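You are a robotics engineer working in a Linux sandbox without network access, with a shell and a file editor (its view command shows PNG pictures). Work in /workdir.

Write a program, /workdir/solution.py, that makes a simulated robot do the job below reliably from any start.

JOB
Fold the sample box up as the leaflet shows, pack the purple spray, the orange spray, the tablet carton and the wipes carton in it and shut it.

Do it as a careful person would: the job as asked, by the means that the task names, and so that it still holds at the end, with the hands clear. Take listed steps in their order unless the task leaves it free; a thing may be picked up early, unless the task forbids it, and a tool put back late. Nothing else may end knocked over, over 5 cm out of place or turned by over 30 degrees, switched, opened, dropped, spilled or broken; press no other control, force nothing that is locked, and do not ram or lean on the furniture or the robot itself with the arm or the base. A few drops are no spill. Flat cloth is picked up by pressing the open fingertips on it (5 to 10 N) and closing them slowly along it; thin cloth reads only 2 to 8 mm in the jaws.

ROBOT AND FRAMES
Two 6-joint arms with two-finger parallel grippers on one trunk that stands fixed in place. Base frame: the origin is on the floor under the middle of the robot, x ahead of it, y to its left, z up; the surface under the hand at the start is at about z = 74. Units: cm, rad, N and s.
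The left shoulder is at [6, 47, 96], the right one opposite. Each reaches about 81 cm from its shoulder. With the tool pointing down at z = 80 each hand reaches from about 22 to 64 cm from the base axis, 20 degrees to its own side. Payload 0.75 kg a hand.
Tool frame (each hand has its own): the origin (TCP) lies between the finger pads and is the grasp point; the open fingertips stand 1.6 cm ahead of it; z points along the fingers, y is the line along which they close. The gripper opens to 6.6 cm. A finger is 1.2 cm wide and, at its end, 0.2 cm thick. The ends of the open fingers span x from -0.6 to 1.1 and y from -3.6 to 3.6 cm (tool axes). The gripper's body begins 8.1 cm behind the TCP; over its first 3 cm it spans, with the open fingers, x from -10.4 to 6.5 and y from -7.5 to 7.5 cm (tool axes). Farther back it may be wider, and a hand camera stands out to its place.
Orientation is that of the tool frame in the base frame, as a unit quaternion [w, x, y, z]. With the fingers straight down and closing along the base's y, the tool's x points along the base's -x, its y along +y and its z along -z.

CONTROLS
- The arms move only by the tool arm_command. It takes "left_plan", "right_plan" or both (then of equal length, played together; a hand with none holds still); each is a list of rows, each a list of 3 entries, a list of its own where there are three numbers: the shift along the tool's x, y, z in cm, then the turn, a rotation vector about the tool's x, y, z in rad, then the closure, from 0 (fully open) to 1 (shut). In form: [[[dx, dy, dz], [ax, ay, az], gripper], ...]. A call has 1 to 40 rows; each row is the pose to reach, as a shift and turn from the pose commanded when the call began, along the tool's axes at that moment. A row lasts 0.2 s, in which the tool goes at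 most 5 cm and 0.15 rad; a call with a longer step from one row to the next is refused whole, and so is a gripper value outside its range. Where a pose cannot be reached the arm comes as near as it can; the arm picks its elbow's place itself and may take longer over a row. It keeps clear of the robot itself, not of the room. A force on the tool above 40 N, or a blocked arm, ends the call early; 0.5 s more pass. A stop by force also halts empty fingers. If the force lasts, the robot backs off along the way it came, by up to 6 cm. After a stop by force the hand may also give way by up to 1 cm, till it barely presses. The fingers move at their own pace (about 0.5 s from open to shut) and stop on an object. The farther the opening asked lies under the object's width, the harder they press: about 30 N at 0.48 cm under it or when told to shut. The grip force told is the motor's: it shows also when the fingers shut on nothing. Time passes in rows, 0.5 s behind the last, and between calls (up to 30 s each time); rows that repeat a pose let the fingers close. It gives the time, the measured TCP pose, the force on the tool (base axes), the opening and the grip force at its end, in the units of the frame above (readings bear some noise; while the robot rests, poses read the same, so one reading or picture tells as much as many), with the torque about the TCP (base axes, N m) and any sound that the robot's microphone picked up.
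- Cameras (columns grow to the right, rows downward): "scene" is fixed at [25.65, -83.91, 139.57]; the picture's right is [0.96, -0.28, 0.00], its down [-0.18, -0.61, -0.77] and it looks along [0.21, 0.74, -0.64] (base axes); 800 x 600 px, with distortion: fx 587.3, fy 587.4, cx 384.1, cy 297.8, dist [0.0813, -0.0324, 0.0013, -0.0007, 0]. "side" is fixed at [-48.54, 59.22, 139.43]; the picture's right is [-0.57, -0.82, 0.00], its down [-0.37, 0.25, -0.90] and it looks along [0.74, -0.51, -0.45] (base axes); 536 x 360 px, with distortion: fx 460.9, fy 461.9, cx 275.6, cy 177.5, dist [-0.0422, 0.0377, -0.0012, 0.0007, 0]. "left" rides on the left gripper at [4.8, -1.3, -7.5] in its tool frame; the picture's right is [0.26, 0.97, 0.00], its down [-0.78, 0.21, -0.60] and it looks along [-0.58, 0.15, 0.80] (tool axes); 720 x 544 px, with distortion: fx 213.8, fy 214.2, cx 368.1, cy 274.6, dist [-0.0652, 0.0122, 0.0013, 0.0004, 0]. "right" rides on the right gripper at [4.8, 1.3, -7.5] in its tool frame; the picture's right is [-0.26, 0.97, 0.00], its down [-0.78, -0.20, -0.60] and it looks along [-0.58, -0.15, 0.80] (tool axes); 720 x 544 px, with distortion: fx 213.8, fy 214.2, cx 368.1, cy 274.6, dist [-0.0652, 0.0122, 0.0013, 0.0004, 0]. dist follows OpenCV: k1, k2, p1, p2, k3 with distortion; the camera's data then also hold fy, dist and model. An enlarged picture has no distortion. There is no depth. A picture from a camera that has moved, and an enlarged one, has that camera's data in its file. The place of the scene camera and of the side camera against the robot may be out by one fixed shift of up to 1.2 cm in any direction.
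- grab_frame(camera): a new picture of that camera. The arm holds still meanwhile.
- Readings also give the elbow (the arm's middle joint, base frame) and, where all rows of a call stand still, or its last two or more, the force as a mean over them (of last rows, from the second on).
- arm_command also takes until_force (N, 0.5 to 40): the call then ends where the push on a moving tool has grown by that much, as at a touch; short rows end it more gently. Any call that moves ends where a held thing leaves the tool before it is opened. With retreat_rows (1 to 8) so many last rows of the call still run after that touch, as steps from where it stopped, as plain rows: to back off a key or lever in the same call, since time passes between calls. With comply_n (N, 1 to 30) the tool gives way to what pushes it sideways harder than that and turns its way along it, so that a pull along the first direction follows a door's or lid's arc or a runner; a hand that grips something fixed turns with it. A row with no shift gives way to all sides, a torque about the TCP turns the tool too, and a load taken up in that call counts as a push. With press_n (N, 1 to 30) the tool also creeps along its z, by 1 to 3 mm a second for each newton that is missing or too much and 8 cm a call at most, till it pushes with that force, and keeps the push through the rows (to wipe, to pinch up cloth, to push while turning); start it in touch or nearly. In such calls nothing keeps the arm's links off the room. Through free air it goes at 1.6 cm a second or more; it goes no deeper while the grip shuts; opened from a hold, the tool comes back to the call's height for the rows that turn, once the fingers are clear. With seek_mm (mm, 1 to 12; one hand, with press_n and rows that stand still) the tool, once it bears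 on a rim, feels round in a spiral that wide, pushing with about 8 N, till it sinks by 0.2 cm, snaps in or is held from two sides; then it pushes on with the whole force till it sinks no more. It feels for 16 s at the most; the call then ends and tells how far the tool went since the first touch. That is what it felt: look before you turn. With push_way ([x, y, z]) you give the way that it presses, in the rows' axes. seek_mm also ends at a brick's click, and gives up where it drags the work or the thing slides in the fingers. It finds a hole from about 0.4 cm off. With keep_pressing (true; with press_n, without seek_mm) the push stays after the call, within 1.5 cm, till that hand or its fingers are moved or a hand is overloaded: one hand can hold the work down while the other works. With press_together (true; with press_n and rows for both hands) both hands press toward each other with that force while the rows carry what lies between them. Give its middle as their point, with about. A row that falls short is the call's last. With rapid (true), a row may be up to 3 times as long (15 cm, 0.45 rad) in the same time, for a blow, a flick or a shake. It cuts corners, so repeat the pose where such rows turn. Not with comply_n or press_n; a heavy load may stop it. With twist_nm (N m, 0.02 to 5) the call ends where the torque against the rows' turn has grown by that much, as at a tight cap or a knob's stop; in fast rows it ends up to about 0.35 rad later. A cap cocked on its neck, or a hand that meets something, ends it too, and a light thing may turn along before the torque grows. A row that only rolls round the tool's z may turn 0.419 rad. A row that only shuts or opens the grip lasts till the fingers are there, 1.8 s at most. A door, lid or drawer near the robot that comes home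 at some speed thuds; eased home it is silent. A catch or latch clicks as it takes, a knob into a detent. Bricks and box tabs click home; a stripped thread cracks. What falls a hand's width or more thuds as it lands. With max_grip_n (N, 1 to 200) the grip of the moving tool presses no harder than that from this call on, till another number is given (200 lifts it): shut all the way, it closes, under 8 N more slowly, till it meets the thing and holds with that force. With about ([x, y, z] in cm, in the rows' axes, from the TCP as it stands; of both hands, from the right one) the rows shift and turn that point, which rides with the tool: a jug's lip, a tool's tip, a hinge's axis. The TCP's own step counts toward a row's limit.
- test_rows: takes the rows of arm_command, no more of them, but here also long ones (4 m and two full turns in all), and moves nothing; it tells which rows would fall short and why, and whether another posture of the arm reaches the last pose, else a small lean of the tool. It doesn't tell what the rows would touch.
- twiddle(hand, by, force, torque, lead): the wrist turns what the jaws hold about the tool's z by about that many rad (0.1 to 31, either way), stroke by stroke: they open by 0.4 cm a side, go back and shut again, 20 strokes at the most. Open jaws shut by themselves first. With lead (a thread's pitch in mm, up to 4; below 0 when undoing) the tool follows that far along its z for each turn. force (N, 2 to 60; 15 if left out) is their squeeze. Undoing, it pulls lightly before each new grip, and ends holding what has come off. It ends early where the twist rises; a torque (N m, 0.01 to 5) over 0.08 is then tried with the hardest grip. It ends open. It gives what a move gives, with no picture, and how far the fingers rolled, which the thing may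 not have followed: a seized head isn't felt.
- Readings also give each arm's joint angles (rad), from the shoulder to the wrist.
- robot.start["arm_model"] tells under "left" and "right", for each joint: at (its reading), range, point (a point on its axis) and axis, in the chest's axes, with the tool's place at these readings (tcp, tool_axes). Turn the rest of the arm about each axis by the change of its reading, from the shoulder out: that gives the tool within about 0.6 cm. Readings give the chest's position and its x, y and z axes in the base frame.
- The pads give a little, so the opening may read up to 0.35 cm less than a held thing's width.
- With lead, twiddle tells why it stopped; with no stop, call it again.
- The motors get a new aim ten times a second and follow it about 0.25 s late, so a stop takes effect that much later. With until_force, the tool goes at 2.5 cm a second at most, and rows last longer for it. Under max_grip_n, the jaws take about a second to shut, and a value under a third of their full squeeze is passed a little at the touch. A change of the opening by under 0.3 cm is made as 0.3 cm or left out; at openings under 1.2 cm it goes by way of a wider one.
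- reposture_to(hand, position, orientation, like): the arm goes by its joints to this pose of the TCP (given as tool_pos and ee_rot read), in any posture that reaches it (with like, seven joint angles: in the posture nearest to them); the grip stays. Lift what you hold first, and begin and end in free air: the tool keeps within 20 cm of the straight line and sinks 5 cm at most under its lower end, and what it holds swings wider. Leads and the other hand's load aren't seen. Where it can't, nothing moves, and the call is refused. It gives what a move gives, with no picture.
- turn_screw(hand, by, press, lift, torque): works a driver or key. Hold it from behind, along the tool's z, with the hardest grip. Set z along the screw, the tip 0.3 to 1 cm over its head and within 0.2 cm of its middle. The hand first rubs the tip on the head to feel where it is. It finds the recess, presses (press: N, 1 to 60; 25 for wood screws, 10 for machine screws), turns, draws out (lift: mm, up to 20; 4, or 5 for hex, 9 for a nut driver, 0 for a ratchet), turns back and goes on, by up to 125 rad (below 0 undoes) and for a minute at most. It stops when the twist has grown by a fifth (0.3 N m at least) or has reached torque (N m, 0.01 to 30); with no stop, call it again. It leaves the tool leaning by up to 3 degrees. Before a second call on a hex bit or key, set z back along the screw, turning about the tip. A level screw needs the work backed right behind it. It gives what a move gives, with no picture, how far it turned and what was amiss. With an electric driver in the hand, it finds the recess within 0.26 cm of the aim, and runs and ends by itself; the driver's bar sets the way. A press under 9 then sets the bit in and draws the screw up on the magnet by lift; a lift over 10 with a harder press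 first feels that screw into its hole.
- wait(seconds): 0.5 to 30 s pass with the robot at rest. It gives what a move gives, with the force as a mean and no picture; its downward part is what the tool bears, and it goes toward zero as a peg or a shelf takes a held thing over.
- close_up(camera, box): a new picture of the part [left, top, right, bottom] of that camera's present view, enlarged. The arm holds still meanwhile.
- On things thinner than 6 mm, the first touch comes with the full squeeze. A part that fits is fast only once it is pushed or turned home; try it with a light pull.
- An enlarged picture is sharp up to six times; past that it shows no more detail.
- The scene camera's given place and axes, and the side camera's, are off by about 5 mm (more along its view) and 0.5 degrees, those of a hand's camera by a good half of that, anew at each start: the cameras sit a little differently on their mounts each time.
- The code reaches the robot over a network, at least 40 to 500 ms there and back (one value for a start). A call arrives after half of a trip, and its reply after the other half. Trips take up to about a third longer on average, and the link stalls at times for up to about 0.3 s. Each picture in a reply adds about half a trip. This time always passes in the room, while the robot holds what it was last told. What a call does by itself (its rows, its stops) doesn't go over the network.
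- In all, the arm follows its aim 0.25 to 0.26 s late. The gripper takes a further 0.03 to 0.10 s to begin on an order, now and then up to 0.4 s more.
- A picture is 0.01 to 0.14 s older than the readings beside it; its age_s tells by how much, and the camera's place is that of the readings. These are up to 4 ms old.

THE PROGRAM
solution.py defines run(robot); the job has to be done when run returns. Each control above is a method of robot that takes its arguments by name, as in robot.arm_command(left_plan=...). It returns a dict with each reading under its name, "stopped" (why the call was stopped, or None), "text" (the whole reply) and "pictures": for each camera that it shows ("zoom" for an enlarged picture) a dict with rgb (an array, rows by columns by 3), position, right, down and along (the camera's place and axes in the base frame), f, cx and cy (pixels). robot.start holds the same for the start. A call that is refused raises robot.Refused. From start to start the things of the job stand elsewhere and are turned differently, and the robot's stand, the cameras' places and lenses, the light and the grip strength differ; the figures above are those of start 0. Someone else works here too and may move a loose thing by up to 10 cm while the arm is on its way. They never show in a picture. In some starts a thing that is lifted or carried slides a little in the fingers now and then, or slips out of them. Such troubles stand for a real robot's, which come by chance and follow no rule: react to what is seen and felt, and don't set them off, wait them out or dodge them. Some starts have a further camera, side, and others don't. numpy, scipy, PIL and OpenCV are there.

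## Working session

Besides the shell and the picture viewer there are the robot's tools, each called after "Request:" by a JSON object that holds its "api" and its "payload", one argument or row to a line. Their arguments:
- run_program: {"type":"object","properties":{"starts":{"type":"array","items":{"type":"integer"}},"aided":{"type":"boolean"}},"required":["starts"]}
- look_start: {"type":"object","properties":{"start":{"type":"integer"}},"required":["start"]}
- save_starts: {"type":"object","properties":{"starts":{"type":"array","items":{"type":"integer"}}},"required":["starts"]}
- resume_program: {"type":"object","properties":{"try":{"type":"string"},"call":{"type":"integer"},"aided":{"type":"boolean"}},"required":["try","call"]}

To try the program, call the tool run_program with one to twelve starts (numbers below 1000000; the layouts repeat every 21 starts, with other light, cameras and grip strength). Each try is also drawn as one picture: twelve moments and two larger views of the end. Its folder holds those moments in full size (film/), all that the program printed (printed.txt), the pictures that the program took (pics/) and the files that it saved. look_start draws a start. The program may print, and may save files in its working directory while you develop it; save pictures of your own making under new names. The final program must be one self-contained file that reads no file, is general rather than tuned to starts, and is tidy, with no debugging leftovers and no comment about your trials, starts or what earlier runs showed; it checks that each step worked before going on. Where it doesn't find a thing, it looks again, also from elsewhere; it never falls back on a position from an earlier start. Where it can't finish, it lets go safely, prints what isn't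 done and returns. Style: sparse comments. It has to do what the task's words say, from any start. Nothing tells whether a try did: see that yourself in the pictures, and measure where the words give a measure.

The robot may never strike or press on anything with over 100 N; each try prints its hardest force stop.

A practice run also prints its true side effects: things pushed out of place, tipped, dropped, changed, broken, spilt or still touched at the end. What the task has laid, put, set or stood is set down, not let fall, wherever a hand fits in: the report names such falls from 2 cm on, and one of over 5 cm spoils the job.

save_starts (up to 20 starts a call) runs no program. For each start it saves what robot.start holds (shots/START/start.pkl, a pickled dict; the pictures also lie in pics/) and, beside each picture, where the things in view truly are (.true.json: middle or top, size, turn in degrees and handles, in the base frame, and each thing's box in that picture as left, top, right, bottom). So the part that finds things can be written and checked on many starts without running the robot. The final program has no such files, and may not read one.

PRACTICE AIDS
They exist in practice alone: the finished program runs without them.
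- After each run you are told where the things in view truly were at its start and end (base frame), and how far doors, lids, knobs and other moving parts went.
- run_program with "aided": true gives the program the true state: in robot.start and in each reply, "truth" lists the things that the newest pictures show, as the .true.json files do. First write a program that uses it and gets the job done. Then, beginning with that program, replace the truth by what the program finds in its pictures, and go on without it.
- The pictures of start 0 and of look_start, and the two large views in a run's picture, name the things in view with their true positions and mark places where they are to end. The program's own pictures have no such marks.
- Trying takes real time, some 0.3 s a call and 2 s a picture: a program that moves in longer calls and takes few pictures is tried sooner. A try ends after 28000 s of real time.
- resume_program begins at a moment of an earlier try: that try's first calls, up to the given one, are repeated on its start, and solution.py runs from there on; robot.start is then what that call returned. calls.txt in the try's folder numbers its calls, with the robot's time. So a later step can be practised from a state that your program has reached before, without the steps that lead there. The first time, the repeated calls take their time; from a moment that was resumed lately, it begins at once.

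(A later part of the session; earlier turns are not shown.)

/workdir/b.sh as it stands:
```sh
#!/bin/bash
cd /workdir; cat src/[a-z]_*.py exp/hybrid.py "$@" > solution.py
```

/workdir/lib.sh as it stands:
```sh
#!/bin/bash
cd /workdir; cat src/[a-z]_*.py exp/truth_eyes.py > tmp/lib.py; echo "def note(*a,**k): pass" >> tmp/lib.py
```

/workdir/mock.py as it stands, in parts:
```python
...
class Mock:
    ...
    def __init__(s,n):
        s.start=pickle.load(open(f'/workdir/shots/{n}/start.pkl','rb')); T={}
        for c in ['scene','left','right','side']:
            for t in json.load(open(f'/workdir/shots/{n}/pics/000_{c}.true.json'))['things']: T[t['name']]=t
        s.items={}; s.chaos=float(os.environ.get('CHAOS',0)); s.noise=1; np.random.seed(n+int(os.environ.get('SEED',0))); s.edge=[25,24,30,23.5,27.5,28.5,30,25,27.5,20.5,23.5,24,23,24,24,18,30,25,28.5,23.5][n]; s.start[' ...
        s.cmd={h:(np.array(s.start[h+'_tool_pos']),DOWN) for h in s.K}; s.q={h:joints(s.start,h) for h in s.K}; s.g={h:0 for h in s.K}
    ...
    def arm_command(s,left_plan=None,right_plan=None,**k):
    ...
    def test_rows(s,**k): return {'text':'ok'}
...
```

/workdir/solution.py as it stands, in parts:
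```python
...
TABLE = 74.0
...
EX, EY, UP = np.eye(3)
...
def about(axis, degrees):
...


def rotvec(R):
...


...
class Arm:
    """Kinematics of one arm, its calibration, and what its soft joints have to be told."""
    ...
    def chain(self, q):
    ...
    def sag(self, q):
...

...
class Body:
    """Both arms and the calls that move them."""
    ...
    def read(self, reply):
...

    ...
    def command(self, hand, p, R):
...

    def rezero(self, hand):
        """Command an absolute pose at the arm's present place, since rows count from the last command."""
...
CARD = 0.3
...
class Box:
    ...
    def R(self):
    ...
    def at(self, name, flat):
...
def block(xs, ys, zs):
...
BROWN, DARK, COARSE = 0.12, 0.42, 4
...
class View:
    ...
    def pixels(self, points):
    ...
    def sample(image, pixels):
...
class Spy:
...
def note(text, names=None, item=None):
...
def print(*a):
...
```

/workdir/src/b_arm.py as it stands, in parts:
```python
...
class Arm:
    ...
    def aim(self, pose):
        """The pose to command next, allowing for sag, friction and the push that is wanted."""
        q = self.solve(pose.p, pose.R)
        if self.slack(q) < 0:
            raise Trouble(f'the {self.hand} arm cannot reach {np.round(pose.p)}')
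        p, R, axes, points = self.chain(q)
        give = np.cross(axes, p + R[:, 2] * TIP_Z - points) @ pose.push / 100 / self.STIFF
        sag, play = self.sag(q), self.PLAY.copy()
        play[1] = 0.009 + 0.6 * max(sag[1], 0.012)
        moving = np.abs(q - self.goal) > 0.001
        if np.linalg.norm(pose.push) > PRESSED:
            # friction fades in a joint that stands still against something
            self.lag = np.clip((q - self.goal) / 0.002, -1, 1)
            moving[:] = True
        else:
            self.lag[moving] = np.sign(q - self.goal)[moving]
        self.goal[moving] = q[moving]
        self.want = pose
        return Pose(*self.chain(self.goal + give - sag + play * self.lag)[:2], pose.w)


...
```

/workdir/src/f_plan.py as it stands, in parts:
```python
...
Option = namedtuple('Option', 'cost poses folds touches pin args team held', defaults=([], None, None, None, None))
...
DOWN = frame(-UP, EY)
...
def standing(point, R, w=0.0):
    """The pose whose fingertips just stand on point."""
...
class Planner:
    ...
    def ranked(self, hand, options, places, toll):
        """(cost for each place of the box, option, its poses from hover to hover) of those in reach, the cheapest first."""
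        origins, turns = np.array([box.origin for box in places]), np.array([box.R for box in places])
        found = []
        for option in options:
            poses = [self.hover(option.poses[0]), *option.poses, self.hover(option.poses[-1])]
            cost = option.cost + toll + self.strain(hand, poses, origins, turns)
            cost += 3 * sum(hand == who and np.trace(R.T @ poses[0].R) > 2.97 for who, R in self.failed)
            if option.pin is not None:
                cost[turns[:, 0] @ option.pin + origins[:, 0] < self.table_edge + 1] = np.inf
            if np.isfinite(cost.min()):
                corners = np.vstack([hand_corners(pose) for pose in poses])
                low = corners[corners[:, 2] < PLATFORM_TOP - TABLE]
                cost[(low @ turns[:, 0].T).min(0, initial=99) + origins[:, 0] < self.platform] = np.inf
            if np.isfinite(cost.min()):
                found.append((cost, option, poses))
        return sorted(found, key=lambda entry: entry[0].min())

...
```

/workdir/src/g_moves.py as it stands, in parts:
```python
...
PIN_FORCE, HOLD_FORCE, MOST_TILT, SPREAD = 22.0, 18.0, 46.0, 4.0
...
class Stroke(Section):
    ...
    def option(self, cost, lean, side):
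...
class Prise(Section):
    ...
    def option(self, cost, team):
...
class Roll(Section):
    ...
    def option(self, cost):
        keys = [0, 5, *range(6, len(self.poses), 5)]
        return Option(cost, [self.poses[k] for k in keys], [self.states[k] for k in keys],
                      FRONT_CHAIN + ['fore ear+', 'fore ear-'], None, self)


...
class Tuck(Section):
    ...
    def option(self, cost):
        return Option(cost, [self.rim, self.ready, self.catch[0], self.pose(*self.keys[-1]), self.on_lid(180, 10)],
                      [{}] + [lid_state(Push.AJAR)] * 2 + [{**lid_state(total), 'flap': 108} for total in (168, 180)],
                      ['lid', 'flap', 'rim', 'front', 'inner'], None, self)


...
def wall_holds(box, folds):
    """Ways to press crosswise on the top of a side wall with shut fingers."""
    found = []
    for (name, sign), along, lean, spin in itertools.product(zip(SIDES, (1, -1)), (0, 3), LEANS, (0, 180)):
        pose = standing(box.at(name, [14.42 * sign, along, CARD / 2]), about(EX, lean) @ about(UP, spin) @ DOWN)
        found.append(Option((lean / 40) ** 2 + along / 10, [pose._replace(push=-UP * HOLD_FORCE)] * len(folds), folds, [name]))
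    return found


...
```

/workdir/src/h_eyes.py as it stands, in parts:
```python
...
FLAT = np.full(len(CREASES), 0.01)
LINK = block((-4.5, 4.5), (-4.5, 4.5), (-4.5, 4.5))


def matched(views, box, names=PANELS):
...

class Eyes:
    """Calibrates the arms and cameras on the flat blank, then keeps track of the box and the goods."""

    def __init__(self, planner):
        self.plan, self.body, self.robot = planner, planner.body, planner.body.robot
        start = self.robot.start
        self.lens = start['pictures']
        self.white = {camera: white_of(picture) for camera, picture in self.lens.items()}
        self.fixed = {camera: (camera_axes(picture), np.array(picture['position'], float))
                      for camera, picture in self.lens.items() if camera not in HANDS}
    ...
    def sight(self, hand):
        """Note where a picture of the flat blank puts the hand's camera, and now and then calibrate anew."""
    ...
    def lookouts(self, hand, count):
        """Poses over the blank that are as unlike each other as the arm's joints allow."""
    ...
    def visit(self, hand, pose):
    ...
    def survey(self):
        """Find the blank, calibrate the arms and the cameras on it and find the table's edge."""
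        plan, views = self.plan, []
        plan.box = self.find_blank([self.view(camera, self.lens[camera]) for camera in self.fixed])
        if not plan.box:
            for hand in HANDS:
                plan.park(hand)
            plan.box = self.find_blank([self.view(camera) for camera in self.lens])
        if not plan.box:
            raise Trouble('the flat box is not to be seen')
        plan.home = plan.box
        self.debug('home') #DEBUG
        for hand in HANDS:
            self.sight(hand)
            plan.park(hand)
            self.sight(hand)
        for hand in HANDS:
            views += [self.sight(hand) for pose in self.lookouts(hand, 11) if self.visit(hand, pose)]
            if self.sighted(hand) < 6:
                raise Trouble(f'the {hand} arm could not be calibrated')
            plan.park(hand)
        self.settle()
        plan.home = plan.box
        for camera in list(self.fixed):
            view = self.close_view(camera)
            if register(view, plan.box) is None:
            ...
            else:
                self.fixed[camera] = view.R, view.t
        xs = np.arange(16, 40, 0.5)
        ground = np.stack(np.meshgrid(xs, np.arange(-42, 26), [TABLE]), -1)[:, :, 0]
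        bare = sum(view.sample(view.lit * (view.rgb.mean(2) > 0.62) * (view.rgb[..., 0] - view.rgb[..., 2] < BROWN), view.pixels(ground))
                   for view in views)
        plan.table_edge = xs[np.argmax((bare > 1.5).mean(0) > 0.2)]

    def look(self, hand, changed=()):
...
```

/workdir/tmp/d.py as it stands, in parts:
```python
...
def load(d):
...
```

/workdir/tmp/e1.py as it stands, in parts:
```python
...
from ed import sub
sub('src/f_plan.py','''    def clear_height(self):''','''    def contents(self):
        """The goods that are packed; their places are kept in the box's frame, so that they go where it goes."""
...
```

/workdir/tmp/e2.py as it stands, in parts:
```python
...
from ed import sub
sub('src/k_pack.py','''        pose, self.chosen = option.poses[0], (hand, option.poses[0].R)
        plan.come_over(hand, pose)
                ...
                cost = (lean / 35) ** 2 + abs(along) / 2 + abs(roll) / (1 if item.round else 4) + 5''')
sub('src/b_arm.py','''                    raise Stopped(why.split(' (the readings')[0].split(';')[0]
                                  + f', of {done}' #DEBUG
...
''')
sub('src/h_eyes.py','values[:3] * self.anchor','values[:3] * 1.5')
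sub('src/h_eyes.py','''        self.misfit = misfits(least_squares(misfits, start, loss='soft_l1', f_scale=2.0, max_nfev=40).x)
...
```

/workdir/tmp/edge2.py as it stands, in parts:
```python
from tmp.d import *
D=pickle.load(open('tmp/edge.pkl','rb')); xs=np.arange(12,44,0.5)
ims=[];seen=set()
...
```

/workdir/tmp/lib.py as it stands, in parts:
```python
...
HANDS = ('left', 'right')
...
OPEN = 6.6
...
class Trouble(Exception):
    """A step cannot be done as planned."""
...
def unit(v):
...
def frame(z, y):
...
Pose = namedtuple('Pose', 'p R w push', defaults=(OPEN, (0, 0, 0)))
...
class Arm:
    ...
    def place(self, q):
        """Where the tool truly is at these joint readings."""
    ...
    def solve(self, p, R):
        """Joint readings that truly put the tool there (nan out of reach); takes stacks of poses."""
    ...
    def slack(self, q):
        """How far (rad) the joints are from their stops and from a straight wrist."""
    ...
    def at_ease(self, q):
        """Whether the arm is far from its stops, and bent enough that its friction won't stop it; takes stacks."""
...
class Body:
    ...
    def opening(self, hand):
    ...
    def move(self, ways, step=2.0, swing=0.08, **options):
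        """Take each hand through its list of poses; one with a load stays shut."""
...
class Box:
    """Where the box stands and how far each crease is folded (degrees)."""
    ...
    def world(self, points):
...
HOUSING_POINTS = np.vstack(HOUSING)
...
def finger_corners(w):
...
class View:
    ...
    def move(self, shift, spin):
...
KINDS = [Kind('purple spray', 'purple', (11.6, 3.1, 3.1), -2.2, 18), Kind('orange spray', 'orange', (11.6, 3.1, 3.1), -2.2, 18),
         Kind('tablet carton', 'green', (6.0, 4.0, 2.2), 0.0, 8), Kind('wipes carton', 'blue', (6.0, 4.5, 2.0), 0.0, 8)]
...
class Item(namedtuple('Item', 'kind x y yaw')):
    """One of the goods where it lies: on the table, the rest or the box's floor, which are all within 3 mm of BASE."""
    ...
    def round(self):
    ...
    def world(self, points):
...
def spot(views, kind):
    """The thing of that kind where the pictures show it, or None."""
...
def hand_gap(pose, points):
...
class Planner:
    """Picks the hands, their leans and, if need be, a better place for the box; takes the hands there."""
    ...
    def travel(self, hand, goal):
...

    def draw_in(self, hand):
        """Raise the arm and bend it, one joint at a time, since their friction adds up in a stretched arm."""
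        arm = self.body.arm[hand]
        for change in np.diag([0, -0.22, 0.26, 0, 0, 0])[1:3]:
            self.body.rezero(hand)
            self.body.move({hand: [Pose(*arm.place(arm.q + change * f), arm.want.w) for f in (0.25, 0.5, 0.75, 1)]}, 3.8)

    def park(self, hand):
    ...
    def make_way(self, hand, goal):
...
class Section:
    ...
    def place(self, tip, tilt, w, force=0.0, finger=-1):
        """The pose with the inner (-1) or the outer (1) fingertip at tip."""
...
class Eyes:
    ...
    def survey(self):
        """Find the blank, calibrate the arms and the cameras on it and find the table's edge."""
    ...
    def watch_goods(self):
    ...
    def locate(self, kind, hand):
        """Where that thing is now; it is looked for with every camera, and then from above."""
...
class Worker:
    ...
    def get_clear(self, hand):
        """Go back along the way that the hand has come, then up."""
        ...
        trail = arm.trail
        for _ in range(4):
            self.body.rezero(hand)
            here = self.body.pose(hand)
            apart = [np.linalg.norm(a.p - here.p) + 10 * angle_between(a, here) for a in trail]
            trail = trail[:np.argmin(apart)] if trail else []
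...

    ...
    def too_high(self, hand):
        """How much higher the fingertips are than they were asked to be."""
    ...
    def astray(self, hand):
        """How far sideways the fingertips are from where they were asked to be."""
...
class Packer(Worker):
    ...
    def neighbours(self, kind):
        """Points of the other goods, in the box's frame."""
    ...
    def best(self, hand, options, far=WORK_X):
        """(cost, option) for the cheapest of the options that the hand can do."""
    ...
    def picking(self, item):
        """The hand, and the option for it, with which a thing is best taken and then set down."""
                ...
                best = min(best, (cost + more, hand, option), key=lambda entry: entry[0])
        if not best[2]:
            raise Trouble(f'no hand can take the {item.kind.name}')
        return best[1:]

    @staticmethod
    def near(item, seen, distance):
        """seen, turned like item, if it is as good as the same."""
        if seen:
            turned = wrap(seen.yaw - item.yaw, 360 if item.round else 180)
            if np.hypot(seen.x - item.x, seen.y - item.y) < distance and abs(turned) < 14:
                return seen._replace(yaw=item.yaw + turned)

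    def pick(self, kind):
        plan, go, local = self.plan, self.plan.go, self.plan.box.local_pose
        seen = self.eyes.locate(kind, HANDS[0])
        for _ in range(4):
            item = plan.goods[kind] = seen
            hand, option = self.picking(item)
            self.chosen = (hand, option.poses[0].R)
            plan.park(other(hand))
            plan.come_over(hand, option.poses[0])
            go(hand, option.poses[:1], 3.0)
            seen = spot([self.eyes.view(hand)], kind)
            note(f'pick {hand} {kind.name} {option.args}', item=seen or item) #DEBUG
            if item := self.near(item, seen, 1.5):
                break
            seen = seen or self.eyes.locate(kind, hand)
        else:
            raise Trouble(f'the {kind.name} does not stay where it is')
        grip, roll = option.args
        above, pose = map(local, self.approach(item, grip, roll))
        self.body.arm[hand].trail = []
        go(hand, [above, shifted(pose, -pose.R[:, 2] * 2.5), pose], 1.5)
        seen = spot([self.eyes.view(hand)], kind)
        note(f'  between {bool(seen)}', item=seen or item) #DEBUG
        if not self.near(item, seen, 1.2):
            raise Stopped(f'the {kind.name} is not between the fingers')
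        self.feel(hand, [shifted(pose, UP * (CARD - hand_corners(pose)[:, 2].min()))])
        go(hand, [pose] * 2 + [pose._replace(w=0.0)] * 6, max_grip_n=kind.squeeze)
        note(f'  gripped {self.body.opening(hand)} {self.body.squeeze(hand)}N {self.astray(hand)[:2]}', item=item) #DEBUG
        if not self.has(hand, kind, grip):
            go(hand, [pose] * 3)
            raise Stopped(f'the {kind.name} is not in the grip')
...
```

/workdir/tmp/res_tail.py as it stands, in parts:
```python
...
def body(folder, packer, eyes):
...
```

```bash
cd /workdir && python3 - <<'E'
from tmp.ed import sub
f='src/h_eyes.py'
sub(f,'''        xs = np.arange(16, 40, 0.5)
        ground = np.stack(np.meshgrid(xs, np.arange(-42, 26), [TABLE]), -1)[:, :, 0]
        bare = sum(view.sample(view.lit * (view.rgb.mean(2) > 0.62) * (view.rgb[..., 0] - view.rgb[..., 2] < BROWN), view.pixels(ground))
                   for view in views)
        plan.table_edge = xs[np.argmax((bare > 1.5).mean(0) > 0.2)]
''','''        plan.table_edge = edge_of(ground)
''')
sub(f,"plan, views = self.plan, []\n        plan.box = self.find_blank","plan, ground = self.plan, 0\n        plan.box = self.find_blank")
sub(f,"views += [self.sight(hand) for pose in self.lookouts(hand, 11) if self.visit(hand, pose)]",
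      "ground += sum(ground_in(self.sight(hand)) for pose in self.lookouts(hand, 11) if self.visit(hand, pose))")
sub(f,'''class Eyes:
''','''def ground_in(view):
    """Where on the strip before the robot a view shows something grey, and where that is light."""
    grey = view.free * (view.rgb[..., 0] - view.rgb[..., 2] < BROWN)
    return np.array([view.sample(image, view.pixels(STRIP)) for image in (grey, grey * (view.rgb.mean(2) > 0.5))])


def edge_of(ground):
    """The x at which the table begins; unlike a glint on the floor, it is light from every side."""
    grey, light = ground + 1e-3
    share = np.average(light / grey, axis=0, weights=np.minimum(grey, 3))
    return STRIP[0, 3 + np.argmax(np.convolve(share, np.repeat([1, -1], 3), 'valid')), 0]


class Eyes:
''')
sub(f,"LINK = block((-4.5, 4.5), (-4.5, 4.5), (-4.5, 4.5))\n","LINK = block((-4.5, 4.5), (-4.5, 4.5), (-4.5, 4.5))\nSTRIP = np.stack(np.meshgrid(np.arange(12, 44, 0.5), np.arange(-42, 26), [TABLE]), -1)[:, :, 0]\n")
sub('mock.py','[25,24,30,23.5,27.5,28.5,30,25,27.5,20.5,23.5,24,23,24,24,18,30,25,28.5,23.5]','[25,25,30,24.5,30,30,30,25,30,20,25,25,25,25,25,20,30,25,20,20]')
f='src/g_moves.py'
sub(f,"['lid', 'flap', 'rim', 'front', 'inner'], None, self)","['lid', 'flap', 'rim', 'front', 'inner'], self.foot, self)")
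sub(f,"FRONT_CHAIN + ['fore ear+', 'fore ear-'], None, self)","FRONT_CHAIN + ['fore ear+', 'fore ear-'], self.foot, self)")
sub(f,'''        pose = standing(box.at(name, [14.42 * sign, along, CARD / 2]), about(EX, lean) @ about(UP, spin) @ DOWN)
        found.append(Option((lean / 40) ** 2 + along / 10, [pose._replace(push=-UP * HOLD_FORCE)] * len(folds), folds, [name]))
''','''        top = box.at(name, [14.42 * sign, along, CARD / 2])
        pose = standing(top, about(EX, lean) @ about(UP, spin) @ DOWN)._replace(push=-UP * HOLD_FORCE)
        found.append(Option((lean / 40) ** 2 + along / 10, [pose] * len(folds), folds, [name], top))
''')
sub('src/f_plan.py',"                cost[turns[:, 0] @ option.pin + origins[:, 0] < self.table_edge + 1] = np.inf\n","                cost[turns[:, 0] @ option.pin + origins[:, 0] < self.table_edge + 0.6] = np.inf\n")
E
./lib.sh; cat > tmp/edge3.py <<'E'
from tmp.d import *
D=pickle.load(open('tmp/edge.pkl','rb')); out={}
for d,e in D.items():
    L=e['layers'].astype('f4'); rgb,free=L[...,:3],L[...,3]
    known=free*(rgb[...,0]-rgb[...,2]<BROWN); bare=known*(rgb.mean(-1)>0.5)
    out.setdefault(int(d.split('start')[1])%21,[]).append(float(edge_of(np.array([known.sum(0),bare.sum(0)]))))
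print(sorted(out.items()))
E
python3 tmp/edge3.py
cat > tmp/probe_far.py <<'E'

def run(robot):
    global SPY
    SPY = Spy(robot); body = Body(SPY); arm = body.arm['left']
    def rows_to(q, n, what):
        body.rezero('left'); q0 = arm.q.copy(); told = arm.told
        ps = [arm.chain(q0 + (q - q0) * f - arm.sag(q) + arm.PLAY * np.sign(q - q0) * (np.abs(q - q0) > 0.02))[:2] for f in np.linspace(0, 1, n + 1)[1:]]
        plan = [[((p - told.p) @ told.R).tolist(), rotvec(told.R.T @ R).tolist(), 1.0] for p, R in ps]
        try:
            t = SPY.test_rows(left_plan=plan); body.read(SPY.arm_command(left_plan=plan)); r = body.reply
            note(f"{what} want {np.degrees(q)} got {np.degrees(arm.q)} p {r['left_tool_pos']} F {r['left_force']} {np.linalg.norm(r['left_force']):.0f} stop {str(r['stopped'])[:70]} {[k for k in t if 'short' in k]}")
        except SPY.Refused as why: note(f'{what} refused {why}')
    C = arm.CRANK
    def joints(rise, bend, pitch): return np.array([np.radians(12), np.radians(rise) - C, np.radians(bend) + C, 0, np.radians(pitch), 0])
    rows_to(joints(55, 70, 30), 14, 'out')
    for bend in (50, 40, 33, 28, 24, 20, 16, 12):
        q = arm.q.copy(); q[2] = np.radians(bend) + C; rows_to(q, 8, f'elbow {bend}')
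    for pitch in (20, 14):
        q = arm.q.copy(); q[4] = np.radians(pitch); rows_to(q, 6, f'pitch {pitch}')
    for rise in (65, 75, 82, 72):
        q = arm.q.copy(); q[1] = np.radians(rise) - C; rows_to(q, 8, f'rise {rise}')
    for bend in (18, 24, 30):
        q = arm.q.copy(); q[2] = np.radians(bend) + C; q[1] -= 0.0; rows_to(q, 8, f'elbow {bend}')
    for bend, rise in ((36, 69), (28, 73), (22, 76), (28, 73), (40, 67)):
        q = arm.q.copy(); q[2] = np.radians(bend) + C; q[1] = np.radians(rise) - C; rows_to(q, 8, f'both {bend}')
    q = joints(78, 16, 17); p, R = arm.chain(q)[:2]
    try:
        body.command('left', p, R); note(f"reposture got {np.degrees(arm.q)} want {np.degrees(q)} {body.reply['left_force']} {body.reply['stopped']}")
    except SPY.Refused as why: note(f'refused {why}')
E
cp solution.py tmp/sol_104.py; ./b.sh tmp/probe_far.py; python3 -c "
from tmp.lib import *
a=Arm('left');C=a.CRANK
for r,b,p in ((55,70,30),(55,12,14),(82,12,14),(72,30,14),(69,36,14),(67,40,14),(78,16,17)): print(a.chain(np.array([np.radians(12),np.radians(r)-C,np.radians(b)+C,0,np.radians(p),0]))[0])"
```

```text
[(0, [25.0, 25.0, 25.0, 25.0]), (1, [25.0, 24.5, 24.5]), (2, [29.0, 29.0, 29.0]), (3, [24.0, 24.0, 24.0, 24.5]), (4, [29.5, 29.5, 29.5]), (5, [29.5, 29.5, 29.5, 29.5, 29.5]), (6, [30.0, 30.0, 30.0]), (7, [24.5, 25.0, 25.0, 25.0]), (8, [29.0, 29.0]), (9, [20.0, 20.0]), (10, [24.5, 25.0]), (11, [25.0, 25.0, 25.0, 25.0, 25.0]), (12, [25.0, 25.0]), (13, [25.0, 25.0, 25.0, 25.0]), (14, [25.0, 24.5, 24.5]), (15, [20.5]), (16, [29.5, 29.5, 29.5, 29.5, 29.5]), (17, [24.5, 24.5]), (18, [19.0, 19.0]), (19, [19.5, 19.5, 19.5])]
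[62.82 34.92 78.21]
[ 76.85  31.94 128.4 ]
[83.51 30.52 91.98]
[80.75 31.11 90.45]
[79.39 31.4  89.5 ]
[78.38 31.62 88.88]
[82.81 30.67 93.1 ]
```

```bash
cd /workdir && sed -i 's/np.radians(12), np.radians(rise)/np.radians(-28), np.radians(rise)/; s/rows_to(joints(55, 70, 30), 14,/rows_to(joints(48, 70, 30), 24,/' tmp/probe_far.py && ./b.sh tmp/probe_far.py
```

```text
(no output)
```

Request:
{"api": "run_program", "payload": {
  "starts": [0],
  "aided": true
}}

```text
start 0: the program ran to its end; ended at 102 s after 70 calls; force stops 2, the hardest at 40 N; side effects: none; picture: runs/105_start0/film.png
truly, at the start (base frame, cm): sample box middle [43.4, -14.5, 74.1], turned 165.0 degrees; purple spray middle [31.5, 19.7, 76.1], turned -25.0 degrees; sample box inside top [43.3, -14.6, 74.3], turned 165.0 degrees; orange spray middle [37.3, 17.0, 76.1], turned -25.0 degrees; tablet carton middle [66.2, 16.3, 75.1], turned 137.0 degrees; wipes carton middle [54.1, 18.5, 75.0], turned 91.0 degrees; sample box right side middle [31.7, -11.3, 74.1], turned to 0.0 degrees (shut 90.0, open 0.0); sample box right back ear middle [29.0, -21.4, 74.1], turned to 0.0 degrees (shut 90.0, open 0.0); sample box right front ear middle [34.6, -0.9, 74.1], turned to -0.0 degrees (shut 90.0, open 0.0); sample box back wall middle [40.6, -24.7, 74.1], turned to -0.0 degrees (shut 90.0, open 0.0); bottle rest middle [34.3, 18.3, 74.6], turned -25.0 degrees; sample box front wall middle [46.2, -4.3, 74.1], turned to -0.0 degrees (shut 90.0, open 0.0); sample box wall top middle [46.9, -1.6, 74.1], turned to -0.0 degrees (shut 90.0, open 0.0); sample box right lid wing middle [27.2, -31.7, 74.1], turned to 0.0 degrees (shut 90.0, open 0.0); sample box inner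 wall middle [47.6, 1.0, 74.1], turned to 0.0 degrees (shut 90.0, open 0.0); sample box lid middle [37.9, -34.4, 74.1], turned to 0.0 degrees (shut 90.0, open 0.0)
truly, at the end (base frame, cm): sample box middle [43.4, -14.5, 74.1], turned 165.0 degrees; purple spray middle [31.5, 19.7, 76.1], turned -25.0 degrees; sample box inside top [43.3, -14.6, 74.3], turned 165.0 degrees; orange spray middle [37.3, 17.0, 76.1], turned -25.0 degrees; tablet carton middle [66.2, 16.3, 75.1], turned 137.0 degrees; wipes carton middle [54.1, 18.5, 75.0], turned 91.0 degrees; sample box right side middle [31.7, -11.3, 74.1], turned to 0.0 degrees (shut 90.0, open 0.0); sample box right back ear middle [29.0, -21.4, 74.1], turned to 0.0 degrees (shut 90.0, open 0.0); sample box right front ear middle [34.6, -0.9, 74.1], turned to -0.0 degrees (shut 90.0, open 0.0); sample box back wall middle [40.6, -24.7, 74.1], turned to -0.0 degrees (shut 90.0, open 0.0); sample box front wall middle [46.2, -4.3, 74.1], turned to -0.0 degrees (shut 90.0, open 0.0); sample box wall top middle [46.9, -1.6, 74.1], turned to -0.0 degrees (shut 90.0, open 0.0); sample box right lid wing middle [27.2, -31.7, 74.1], turned to 0.0 degrees (shut 90.0, open 0.0); sample box inner wall middle [47.6, 1.0, 74.1], turned to 0.0 degrees (shut 90.0, open 0.0); sample box lid middle [37.9, -34.4, 74.1], turned to 0.0 degrees (shut 90.0, open 0.0); sample box left side middle [55.0, -17.6, 74.1], turned to 0.0 degrees (shut 90.0, open 0.0)
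truly, parts that move: sample box right side turns from 90 (shut) to 0 (open) degrees: 0 at the start, 0 to 0 on the way, 0 at the end; sample box right back ear turns from 90 (shut) to 0 (open) degrees: 0 at the start, 0 to 0 on the way, 0 at the end; sample box right front ear turns from 90 (shut) to 0 (open) degrees: -0 at the start, -0 to -0 on the way, -0 at the end; sample box back wall turns from 90 (shut) to 0 (open) degrees: -0 at the start, -0 to -0 on the way, -0 at the end; sample box front wall turns from 90 (shut) to 0 (open) degrees: -0 at the start, -0 to -0 on the way, -0 at the end; sample box wall top turns from 90 (shut) to 0 (open) degrees: -0 at the start, -0 to -0 on the way, -0 at the end; sample box right lid wing turns from 90 (shut) to 0 (open) degrees: 0 at the start, 0 to 0 on the way, 0 at the end; sample box inner wall turns from 90 (shut) to 0 (open) degrees: 0 at the start, 0 to 0 on the way, 0 at the end
```

```bash
cd /workdir && cat runs/105_start0/log.txt | sed 's/  */ /g' | cut -c1-230
```

```text
 3 7 out want [-28. 36.69 81.31 0. 30. 0. ] got [-28.07 36.78 81.47 0.11 30.31 0. ] p [58.6, 75.0, 85.18] F [-16.0, -8.3, 4.2] 19 stop None []
 6 12 elbow 50 want [-28.07 36.78 61.31 0.11 30.31 0. ] got [-28.07 36.78 61.02 0. 30.6 0.17] p [66.1, 79.08, 100.01] F [-11.1, -5.2, -6.2] 14 stop None []
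 9 16 elbow 40 want [-28.07 36.78 51.31 0. 30.6 0.17] got [-28.07 36.73 51.22 0.52 30.71 -0.29] p [68.03, 79.99, 108.02] F [-12.1, -6.6, -5.9] 15 stop None []
 12 20 elbow 33 want [-28.07 36.73 44.31 0.52 30.71 -0.29] got [-28.07 36.61 43.77 0.17 31. -0.11] p [68.52, 80.37, 114.23] F [-9.7, -5.0, -5.7] 12 stop None []
 15 25 elbow 28 want [-28.07 36.61 39.31 0.17 31. -0.11] got [-28.07 36.61 39.08 0.11 31. -0.11] p [68.51, 80.37, 118.21] F [-13.3, -5.6, -8.3] 17 stop None []
 18 29 elbow 24 want [-28.07 36.61 35.31 0.11 31. -0.11] got [-28.07 36.5 34.61 -0.11 31.4 -0.11] p [68.2, 80.26, 122.01] F [-19.3, -9.4, -12.3] 25 stop None []
 21 33 elbow 20 want [-28.07 36.5 31.31 -0.11 31.4 -0.11] got [-28.07 36.5 31. -0.4 31.68 0.11] p [67.76, 80.09, 124.85] F [2.0, 1.8, 0.7] 3 stop None []
 24 37 elbow 16 want [-28.07 36.5 27.31 -0.4 31.68 0.11] got [-28.07 36.33 26.01 -0.8 32.37 0.17] p [66.85, 79.67, 128.91] F [-21.7, -11.3, -14.7] 29 stop None []
 27 42 elbow 12 want [-28.07 36.33 23.31 -0.8 32.37 0.17] got [-28.07 36.38 22.8 -0.17 32.09 -0.29] p [66.27, 79.24, 131.51] F [-11.4, -6.8, -10.9] 17 stop None []
 30 46 pitch 20 want [-28.07 36.38 22.8 -0.17 20. -0.29] got [-28.07 36.38 23.09 0.29 19.6 -0.92] p [66.05, 79.01, 135.65] F [-12.9, -5.4, -11.2] 18 stop None []
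 33 50 pitch 14 want [-28.07 36.38 23.09 0.29 14. -0.92] got [-28.07 36.38 21.77 0.17 14.73 -0.92] p [65.23, 78.6, 138.4] F [-18.4, -9.6, -12.0] 24 stop None []
 36 54 rise 65 want [-28.07 53.69 21.77 0.17 14.73 -0.92] got [-28.02 54.6 20.28 -0.8 15.53 0. ] p [73.84, 83.09, 116.21] F [-23.4, -12.0, -5.7] 27 stop None []
 39 59 rise 75 want [-28.02 63.69 20.28 -0.8 15.53 0. ] got [-27.9 63.31 21.2 -1.09 15.3 0. ] p [75.75, 84.11, 103.6] F [3.9, 2.6, 5.1] 7 stop None []
 42 63 rise 82 want [-27.9 70.69 21.2 -1.09 15.3 0. ] got [-27.9 70.02 22.29 0. 14.38 -0.97] p [76.11, 84.12, 93.68] F [-9.6, -6.2, 3.4] 12 stop None []
 45 68 rise 72 want [-27.9 60.69 22.29 0. 14.38 -0.97] got [-27.9 60.91 22.57 -0.97 14.09 -0.17] p [75.5, 83.97, 106.26] F [17.4, 8.5, -3.8] 20 stop None []
 48 72 elbow 18 want [-27.9 60.91 29.31 -0.97 14.09 -0.17] got [-27.9 61.08 29.39 -0.92 13.98 -0.17] p [75.32, 83.8, 99.94] F [20.6, 9.2, 1.5] 23 stop None []
 51 76 elbow 24 want [-27.9 61.08 35.31 -0.92 13.98 -0.17] got [-27.9 61.31 35.41 -2.12 13.98 0.92] p [74.56, 83.46, 94.64] F [21.1, 12.4, 0.3] 24 stop None []
 54 80 elbow 30 want [-27.9 61.31 41.31 -2.12 13.98 0.92] got [-27.9 61.42 41.42 -1.6 13.98 0.29] p [73.37, 82.77, 89.52] F [19.6, 8.9, -1.1] 22 stop None []
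 57 85 both 36 want [-27.9 57.69 47.31 -1.6 13.98 0.29] got [-27.9 58.21 47.33 -1.78 14.09 0.4 ] p [72.11, 82.2, 88.8] F [32.8, 17.7, -6.9] 38 stop None []
 60 89 both 28 want [-27.9 61.69 39.31 -1.78 14.09 0.4 ] got [-27.9 61.59 39.42 -1.89 14.09 0.4 ] p [73.78, 83.04, 90.88] F [-29.5, -14.9, 3.6] 33 stop None []
 63 94 both 22 want [-27.9 64.69 33.31 -1.89 14.09 0.4 ] got [-27.9 64.8 32.72 -2.01 14.38 0.57] p [74.82, 83.63, 92.03] F [-32.0, -16.0, 2.9] 36 stop None []
 66 97 both 28 want [-27.9 61.69 39.31 -2.01 14.38 0.57] got [-27.9 64.29 34.09 -2.12 14.78 0.57] p [74.52, 83.49, 91.3] F [-17.2, -9.7, -0.8] 20 stop stopped in row 4 (left hand): the force on the tool passed its limit a []
 69 100 both 40 want [-27.9 55.69 51.31 -2.12 14.78 0.57] got [-27.9 62.91 37.13 -2.18 15.18 0.57] p [74.01, 83.24, 90.66] F [-26.7, -14.0, 2.5] 30 stop stopped in row 3 (left hand): the force on the tool passed its limit a []
 70 102 reposture got [-27.9 67.32 27.9 0.69 17.42 -0.69] want [-28. 66.69 27.31 0. 17. 0. ] [-31.1, -18.2, 1.2] None
```

```bash
cd /workdir && python3 - <<'E'
from tmp.ed import sub
f='src/f_plan.py'
sub(f,'''    def draw_in(self, hand):
        """Raise the arm and bend it, one joint at a time, since their friction adds up in a stretched arm."""
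        arm = self.body.arm[hand]
        for change in np.diag([0, -0.22, 0.26, 0, 0, 0])[1:3]:
            self.body.rezero(hand)
            self.body.move({hand: [Pose(*arm.place(arm.q + change * f), arm.want.w) for f in (0.25, 0.5, 0.75, 1)]}, 3.8)
''','''    def by_turns(self, hand, goal, w):
        """Go to those joint readings with the elbow and the rest taking turns, since their friction adds up in a stretched arm."""
        arm, elbow = self.body.arm[hand], np.arange(6) == 2
        order = (elbow, ~elbow) if goal[2] < arm.q[2] else (~elbow, elbow)
        for stage, joints in itertools.product(np.linspace(arm.q, goal, int(abs(goal - arm.q)[2] / 0.27) + 2)[1:], order):
            self.body.rezero(hand)
            self.body.move({hand: [Pose(*arm.place(q), w) for q in np.linspace(arm.q, np.where(joints, stage, arm.q), 9)[1:]]}, 3.8)

    def draw_in(self, hand):
        arm = self.body.arm[hand]
        self.by_turns(hand, arm.q + [0, -0.22, 0.26, 0, 0, 0], self.body.opening(hand))
''')
f='src/k_pack.py'
sub(f,'''        if not best[2]:
            raise Trouble(f'no hand can take the {item.kind.name}')
        return best[1:]
''','''        return best[1:]

    def outstretched(self, hand, item):
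        """Joint readings with which the shut fingertips stand on a far carton."""
        arm, found = self.body.arm[hand], []
        out, around = unit((item.origin - arm.base) * [1, 1, 0]), self.plan.box.world(self.neighbours(item.kind))
        for short, spin, lean in itertools.product((0.3, 0.8, 1.3), range(0, 360, 90), range(30, 60)):
            R = about(np.cross(out, UP), lean) @ about(UP, spin) @ frame(-UP, out)
            pose = standing(item.origin + UP * (item.kind.size[2] - CARD) - out * short, R)
            q = arm.solve(pose.p, pose.R)
            if arm.slack(q) > 0.05 and (HOUSING_POINTS @ R[2]).min() + pose.p[2] > TABLE + 1.0 and hand_gap(pose, around) > 0.4:
                found.append((short - 2 * q[2] + abs(q[5]) / 20, tuple(q)))
        if item.round or not found:
            raise Trouble(f'no hand can take the {item.kind.name}')
        return np.array(min(found)[1])

    def draw_near(self, item, hand=HANDS[0]):
        """Slide a carton that is too far off under the fingertips; only the shoulder and the wrist move meanwhile."""
        plan, arm, start = self.plan, self.body.arm[hand], self.outstretched(hand, item)

        def joints(pitch, height):
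            q = start + [0, 0, 0, 0, pitch, 0]
            for _ in range(4):
                p, R = arm.place(q)
                q[1] += ((finger_corners(0) @ R[2]).min() + p[2] - TABLE - item.kind.size[2] - height) / 72
            return q

        ready = Pose(*arm.place(np.r_[start[0], 0.75, 1.35, start[3], 0.55, start[5]]), 0.0)
        self.chosen = (hand, ready.R)
        plan.make_way(hand, ready)
        plan.travel(hand, ready)
        plan.by_turns(hand, joints(0, 5), 0.0)
        seen = spot([self.eyes.view(hand)], item.kind)
        note(f'draw {np.degrees(start)} {np.degrees(arm.q)} seen {bool(seen)}', item=seen or item) #DEBUG
        if not seen or self.near(item, seen, 1.0):
            self.body.rezero(hand)
            self.body.move({hand: [Pose(*arm.place(joints(0, height)), 0.0) for height in (4, 3, 2, 1, 0.5, 0.2)]})
            note(f'  on {self.too_high(hand):.2f} {self.astray(hand)} {self.body.reply["left_force"]}') #DEBUG
            self.body.move({hand: [Pose(*arm.place(joints(pitch, 0)), 0.0, -UP * 5) for pitch in np.linspace(0.03, 0.6, 20)]})
            note(f'  drawn {self.too_high(hand):.2f} {self.astray(hand)} {self.body.reply["left_force"]}') #DEBUG
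            self.body.move({hand: [Pose(*arm.place(joints(0.6, height)), 0.0) for height in (1, 3, 5, 7)]})
        plan.by_turns(hand, arm.solve(ready.p, ready.R), OPEN)
        arm.trail = []
''')
sub(f,'''        for _ in range(4):
            item = plan.goods[kind] = seen
            hand, option = self.picking(item)
''','''        for _ in range(6):
            item = plan.goods[kind] = seen
            hand, option = self.picking(item)
            if not option:
                self.draw_near(item)
                seen = self.eyes.locate(kind, HANDS[0])
                continue
''')
E
./lib.sh; cat > tmp/far1.py <<'E'
import sys; sys.path.insert(0,'/workdir/tmp')
from lib import *
np.set_printoptions(precision=1,suppress=True)
class B: pass
body=B(); body.arm={h:Arm(h) for h in HANDS}; body.load={}
plan=Planner(body); eyes=B(); eyes.plan=plan; eyes.body=body; eyes.rest={KINDS[0]:Item(KINDS[0],38,22,0).ground()}
plan.box=Box(34,1,0); plan.home=Box(43,-9,0); plan.table_edge=24
P=Packer(eyes); arm=body.arm['left']
for r in (66,70,72,74,76,77,78,79,80):
    y=14; x=6+np.sqrt(r*r-(47-y)**2)
    try:
        q=P.outstretched('left',Item(KINDS[3],x,y,0)); p,R=arm.place(q); print(r,np.degrees(q),'lean',np.degrees(np.arccos(-R[2,2])).round(),'x',R[2,0].round(1),'tip',np.linalg.norm((p+R[:,2]*1.6-arm.base)[:2]).round(1))
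    except Trouble as e: print(r,e)
p,R=arm.place(np.r_[0.45,0.75,1.35,0,0.55,0]); print(p,np.linalg.norm((p-arm.base)[:2]),np.degrees(np.arccos(-R[2,2])),arm.at_ease(np.r_[0.45,0.75,1.35,0,0.55,0]))
E
python3 tmp/far1.py
```

```text
66 [30.  52.3 69.5  0.  21.2 -0. ] lean 37.0 x -0.6 tip 65.9
70 [28.1 58.9 58.5 -0.  20.7  0. ] lean 42.0 x -0.7 tip 69.9
72 [27.3 62.6 52.3 -0.  20.1 -0. ] lean 45.0 x -0.7 tip 71.9
74 [26.5 67.  44.8  0.  20.2 -0. ] lean 48.0 x -0.7 tip 73.9
76 no hand can take the wipes carton
77 no hand can take the wipes carton
78 no hand can take the wipes carton
79 no hand can take the wipes carton
80 no hand can take the wipes carton
[60.2 20.8 81.1] 60.17618783920681 28.166184290331838 True
```

```bash
cd /workdir && python3 - <<'E'
import numpy as np,pickle
tab=[(66.2,16.3),(49.4,17.5),(63.2,12.3),(56.7,2.7),(53.6,25.3),(70.6,25.2),(71.8,23.4),(48.7,27),(56.6,18.7),(50.3,14.1),(48.6,20),(48.8,21.5),(55.4,9.3),(47.1,15.8),(51.3,12.2),(44,26.9),(54.9,23.1),(52,14.8),(41.7,27.6),(59.2,17.9)]
wip=[(54.1,18.5),(59.1,27.5),(63.1,21.2),(61.8,14.6),(66.6,21.7),(60.8,16.8),(59.1,24.7),(53.9,17.4),(66.6,26.8),(51.7,25.2),(62.6,18.4),(57.4,19.8),(59.6,18.5),(61.3,20.8),(63.4,20.3),(55.6,18.9),(62.2,25.2),(63.8,11.3),(49.8,25.7),(46.8,19.6)]
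for n,P in (('tab',tab),('wip',wip)):
    p=np.repeat(P,5000,0); a=np.random.uniform(0,6.283,len(p)); r=np.random.uniform(6,10,len(p)); p=p+np.c_[np.cos(a),np.sin(a)]*r[:,None]
    p=p[(p[:,1]<28)&(p[:,0]<80)]; d=np.hypot(p[:,0]-6,p[:,1]-47)
    print(n,[(t,round((d>t).mean(),3)) for t in (71,72,73,74,75,76,77,78)])
s=pickle.load(open('shots/0/start.pkl','rb')); print([j['range'] for j in s['arm_model']['left']['joints']] if 'joints' in s['arm_model']['left'] else s['arm_model']['left'])
E
```

```text
tab [(71, np.float64(0.102)), (72, np.float64(0.088)), (73, np.float64(0.074)), (74, np.float64(0.055)), (75, np.float64(0.037)), (76, np.float64(0.02)), (77, np.float64(0.007)), (78, np.float64(0.002))]
wip [(71, np.float64(0.074)), (72, np.float64(0.047)), (73, np.float64(0.029)), (74, np.float64(0.017)), (75, np.float64(0.009)), (76, np.float64(0.004)), (77, np.float64(0.001)), (78, np.float64(0.0))]
{'at': [0.70284, 0.10734, 0.0, 1.42436, -0.00122, 1.62019, 0.70092], 'range': [[-3.05433, 3.05433], [-1.81514, 1.22173], [0.0, 0.0], [0.03491, 3.10669], [-3.05433, 3.05433], [-1.8326, 2.19911], [-3.05433, 3.05433]], 'point': [[6.0, 47.0, -4.8], [6.0, 47.0, 0.0], [6.0, 47.0, 0.0], [12.97, 41.09, 29.19], [28.22, 28.18, 29.97], [35.84, 21.72, 30.36], [35.77, 21.8, 19.89]], 'axis': [[0.0, 0.0, -1.0], [0.6464, 0.763, 0.0], [0.0, 0.0, 0.0], [0.6464, 0.763, 0.0], [-0.7624, 0.6459, -0.0391], [0.6464, 0.763, 0.0012], [0.0072, -0.0076, 0.9999]], 'slides': [False, False, False, False, False, False, False], 'tcp': [35.71, 21.87, 10.39], 'tool_axes': [[-1.0, 0.001, 0.0064], [0.0011, 1.0, 0.0076], [-0.0064, 0.0076, -1.0]]}
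```

```bash
cd /workdir && python3 - <<'E'
from tmp.ed import sub
f='src/k_pack.py'
s=open(f).read(); a=s.index('        for short, spin, lean in itertools.product((0.3'); b=s.index('        if item.round or not found')
s=s[:a]+'''        to_edge = (np.divide(item.kind.size[:2], 2) / (np.abs(out @ about(UP, item.yaw))[:2] + 1e-6)).min()
        for short, spin, lean in itertools.product(np.arange(0.3, to_edge - 0.3, 0.15), range(0, 360, 90), np.arange(30, 56, 0.5)):
            R = about(np.cross(out, UP), lean) @ about(UP, spin) @ frame(-UP, out)
            pose = standing(item.origin + UP * (item.kind.size[2] - CARD) - out * short, R)
            q = arm.solve(pose.p, pose.R)
            if arm.slack(q) > 0.012 and (HOUSING_POINTS @ R[2]).min() + pose.p[2] > TABLE + 1.0 and hand_gap(pose, around) > 0.4:
                found.append((short - 6 * min(arm.slack(q), 0.06) - q[2] / 2 + abs(q[5]) / 20, tuple(q)))
'''+s[b:]
open(f,'w').write(s)
E
./lib.sh; time python3 tmp/far1.py
cat > tmp/t_far.py <<'E'

def run(robot):
    global SPY
    SPY = Spy(robot); eyes = Eyes(Planner(Body(SPY))); packer = Packer(eyes); plan = eyes.plan
    try:
        eyes.survey(); eyes.watch_goods()
        for kind in KINDS[2:]:
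            item = eyes.locate(kind, 'left'); d = np.hypot(item.x - 6, item.y - 47); note(f'{kind.name} {d:.1f}', item=item)
            if d < 62: continue
            for _ in range(4):
                try: packer.draw_near(item)
                except Trouble as why: print(why); packer.get_clear('left')
                item = eyes.locate(kind, 'left'); d = np.hypot(item.x - 6, item.y - 47); note(f'{kind.name} {d:.1f}', item=item)
                if d < 66: break
    except Exception:
        import traceback; note('CRASH ' + traceback.format_exc())
E
./b.sh tmp/t_far.py
```

```text
66 [30.  52.3 69.5  0.  21.2 -0. ] lean 37.0 x -0.6 tip 65.9
70 [28.1 58.9 58.5 -0.  20.7  0. ] lean 42.0 x -0.7 tip 69.9
72 [27.3 62.8 51.6  0.  21.1 -0. ] lean 44.0 x -0.7 tip 71.9
74 [26.5 67.  44.8  0.  20.2 -0. ] lean 48.0 x -0.7 tip 73.9
76 [25.7 69.2 41.8  0.  17.9 -0. ] lean 51.0 x -0.8 tip 75.0
77 [25.4 68.8 42.5 -0.  18.2  0. ] lean 50.0 x -0.8 tip 74.8
78 no hand can take the wipes carton
79 no hand can take the wipes carton
80 no hand can take the wipes carton
[60.2 20.8 81.1] 60.17618783920681 28.166184290331838 True
real	0m4.972s
user	0m5.077s
sys	0m0.080s
```

```bash
cd /workdir && python3 - <<'E'
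from tmp.ed import sub
sub('src/b_arm.py',"        if self.slack(q) < 0:\n","        if self.slack(q) < -0.04:\n")
sub('src/k_pack.py',"plan.by_turns(hand, joints(0, 5), 0.0)","plan.by_turns(hand, joints(0.05, 5), 0.0)")
sub('src/k_pack.py',"[Pose(*arm.place(joints(0, height)), 0.0) for height in (4, 3, 2, 1, 0.5, 0.2)]","[Pose(*arm.place(joints(height / 100, height)), 0.0) for height in (4, 3, 2, 1, 0.5, 0.2)]")
E
./b.sh tmp/t_far.py
```

```text
(no output)
```

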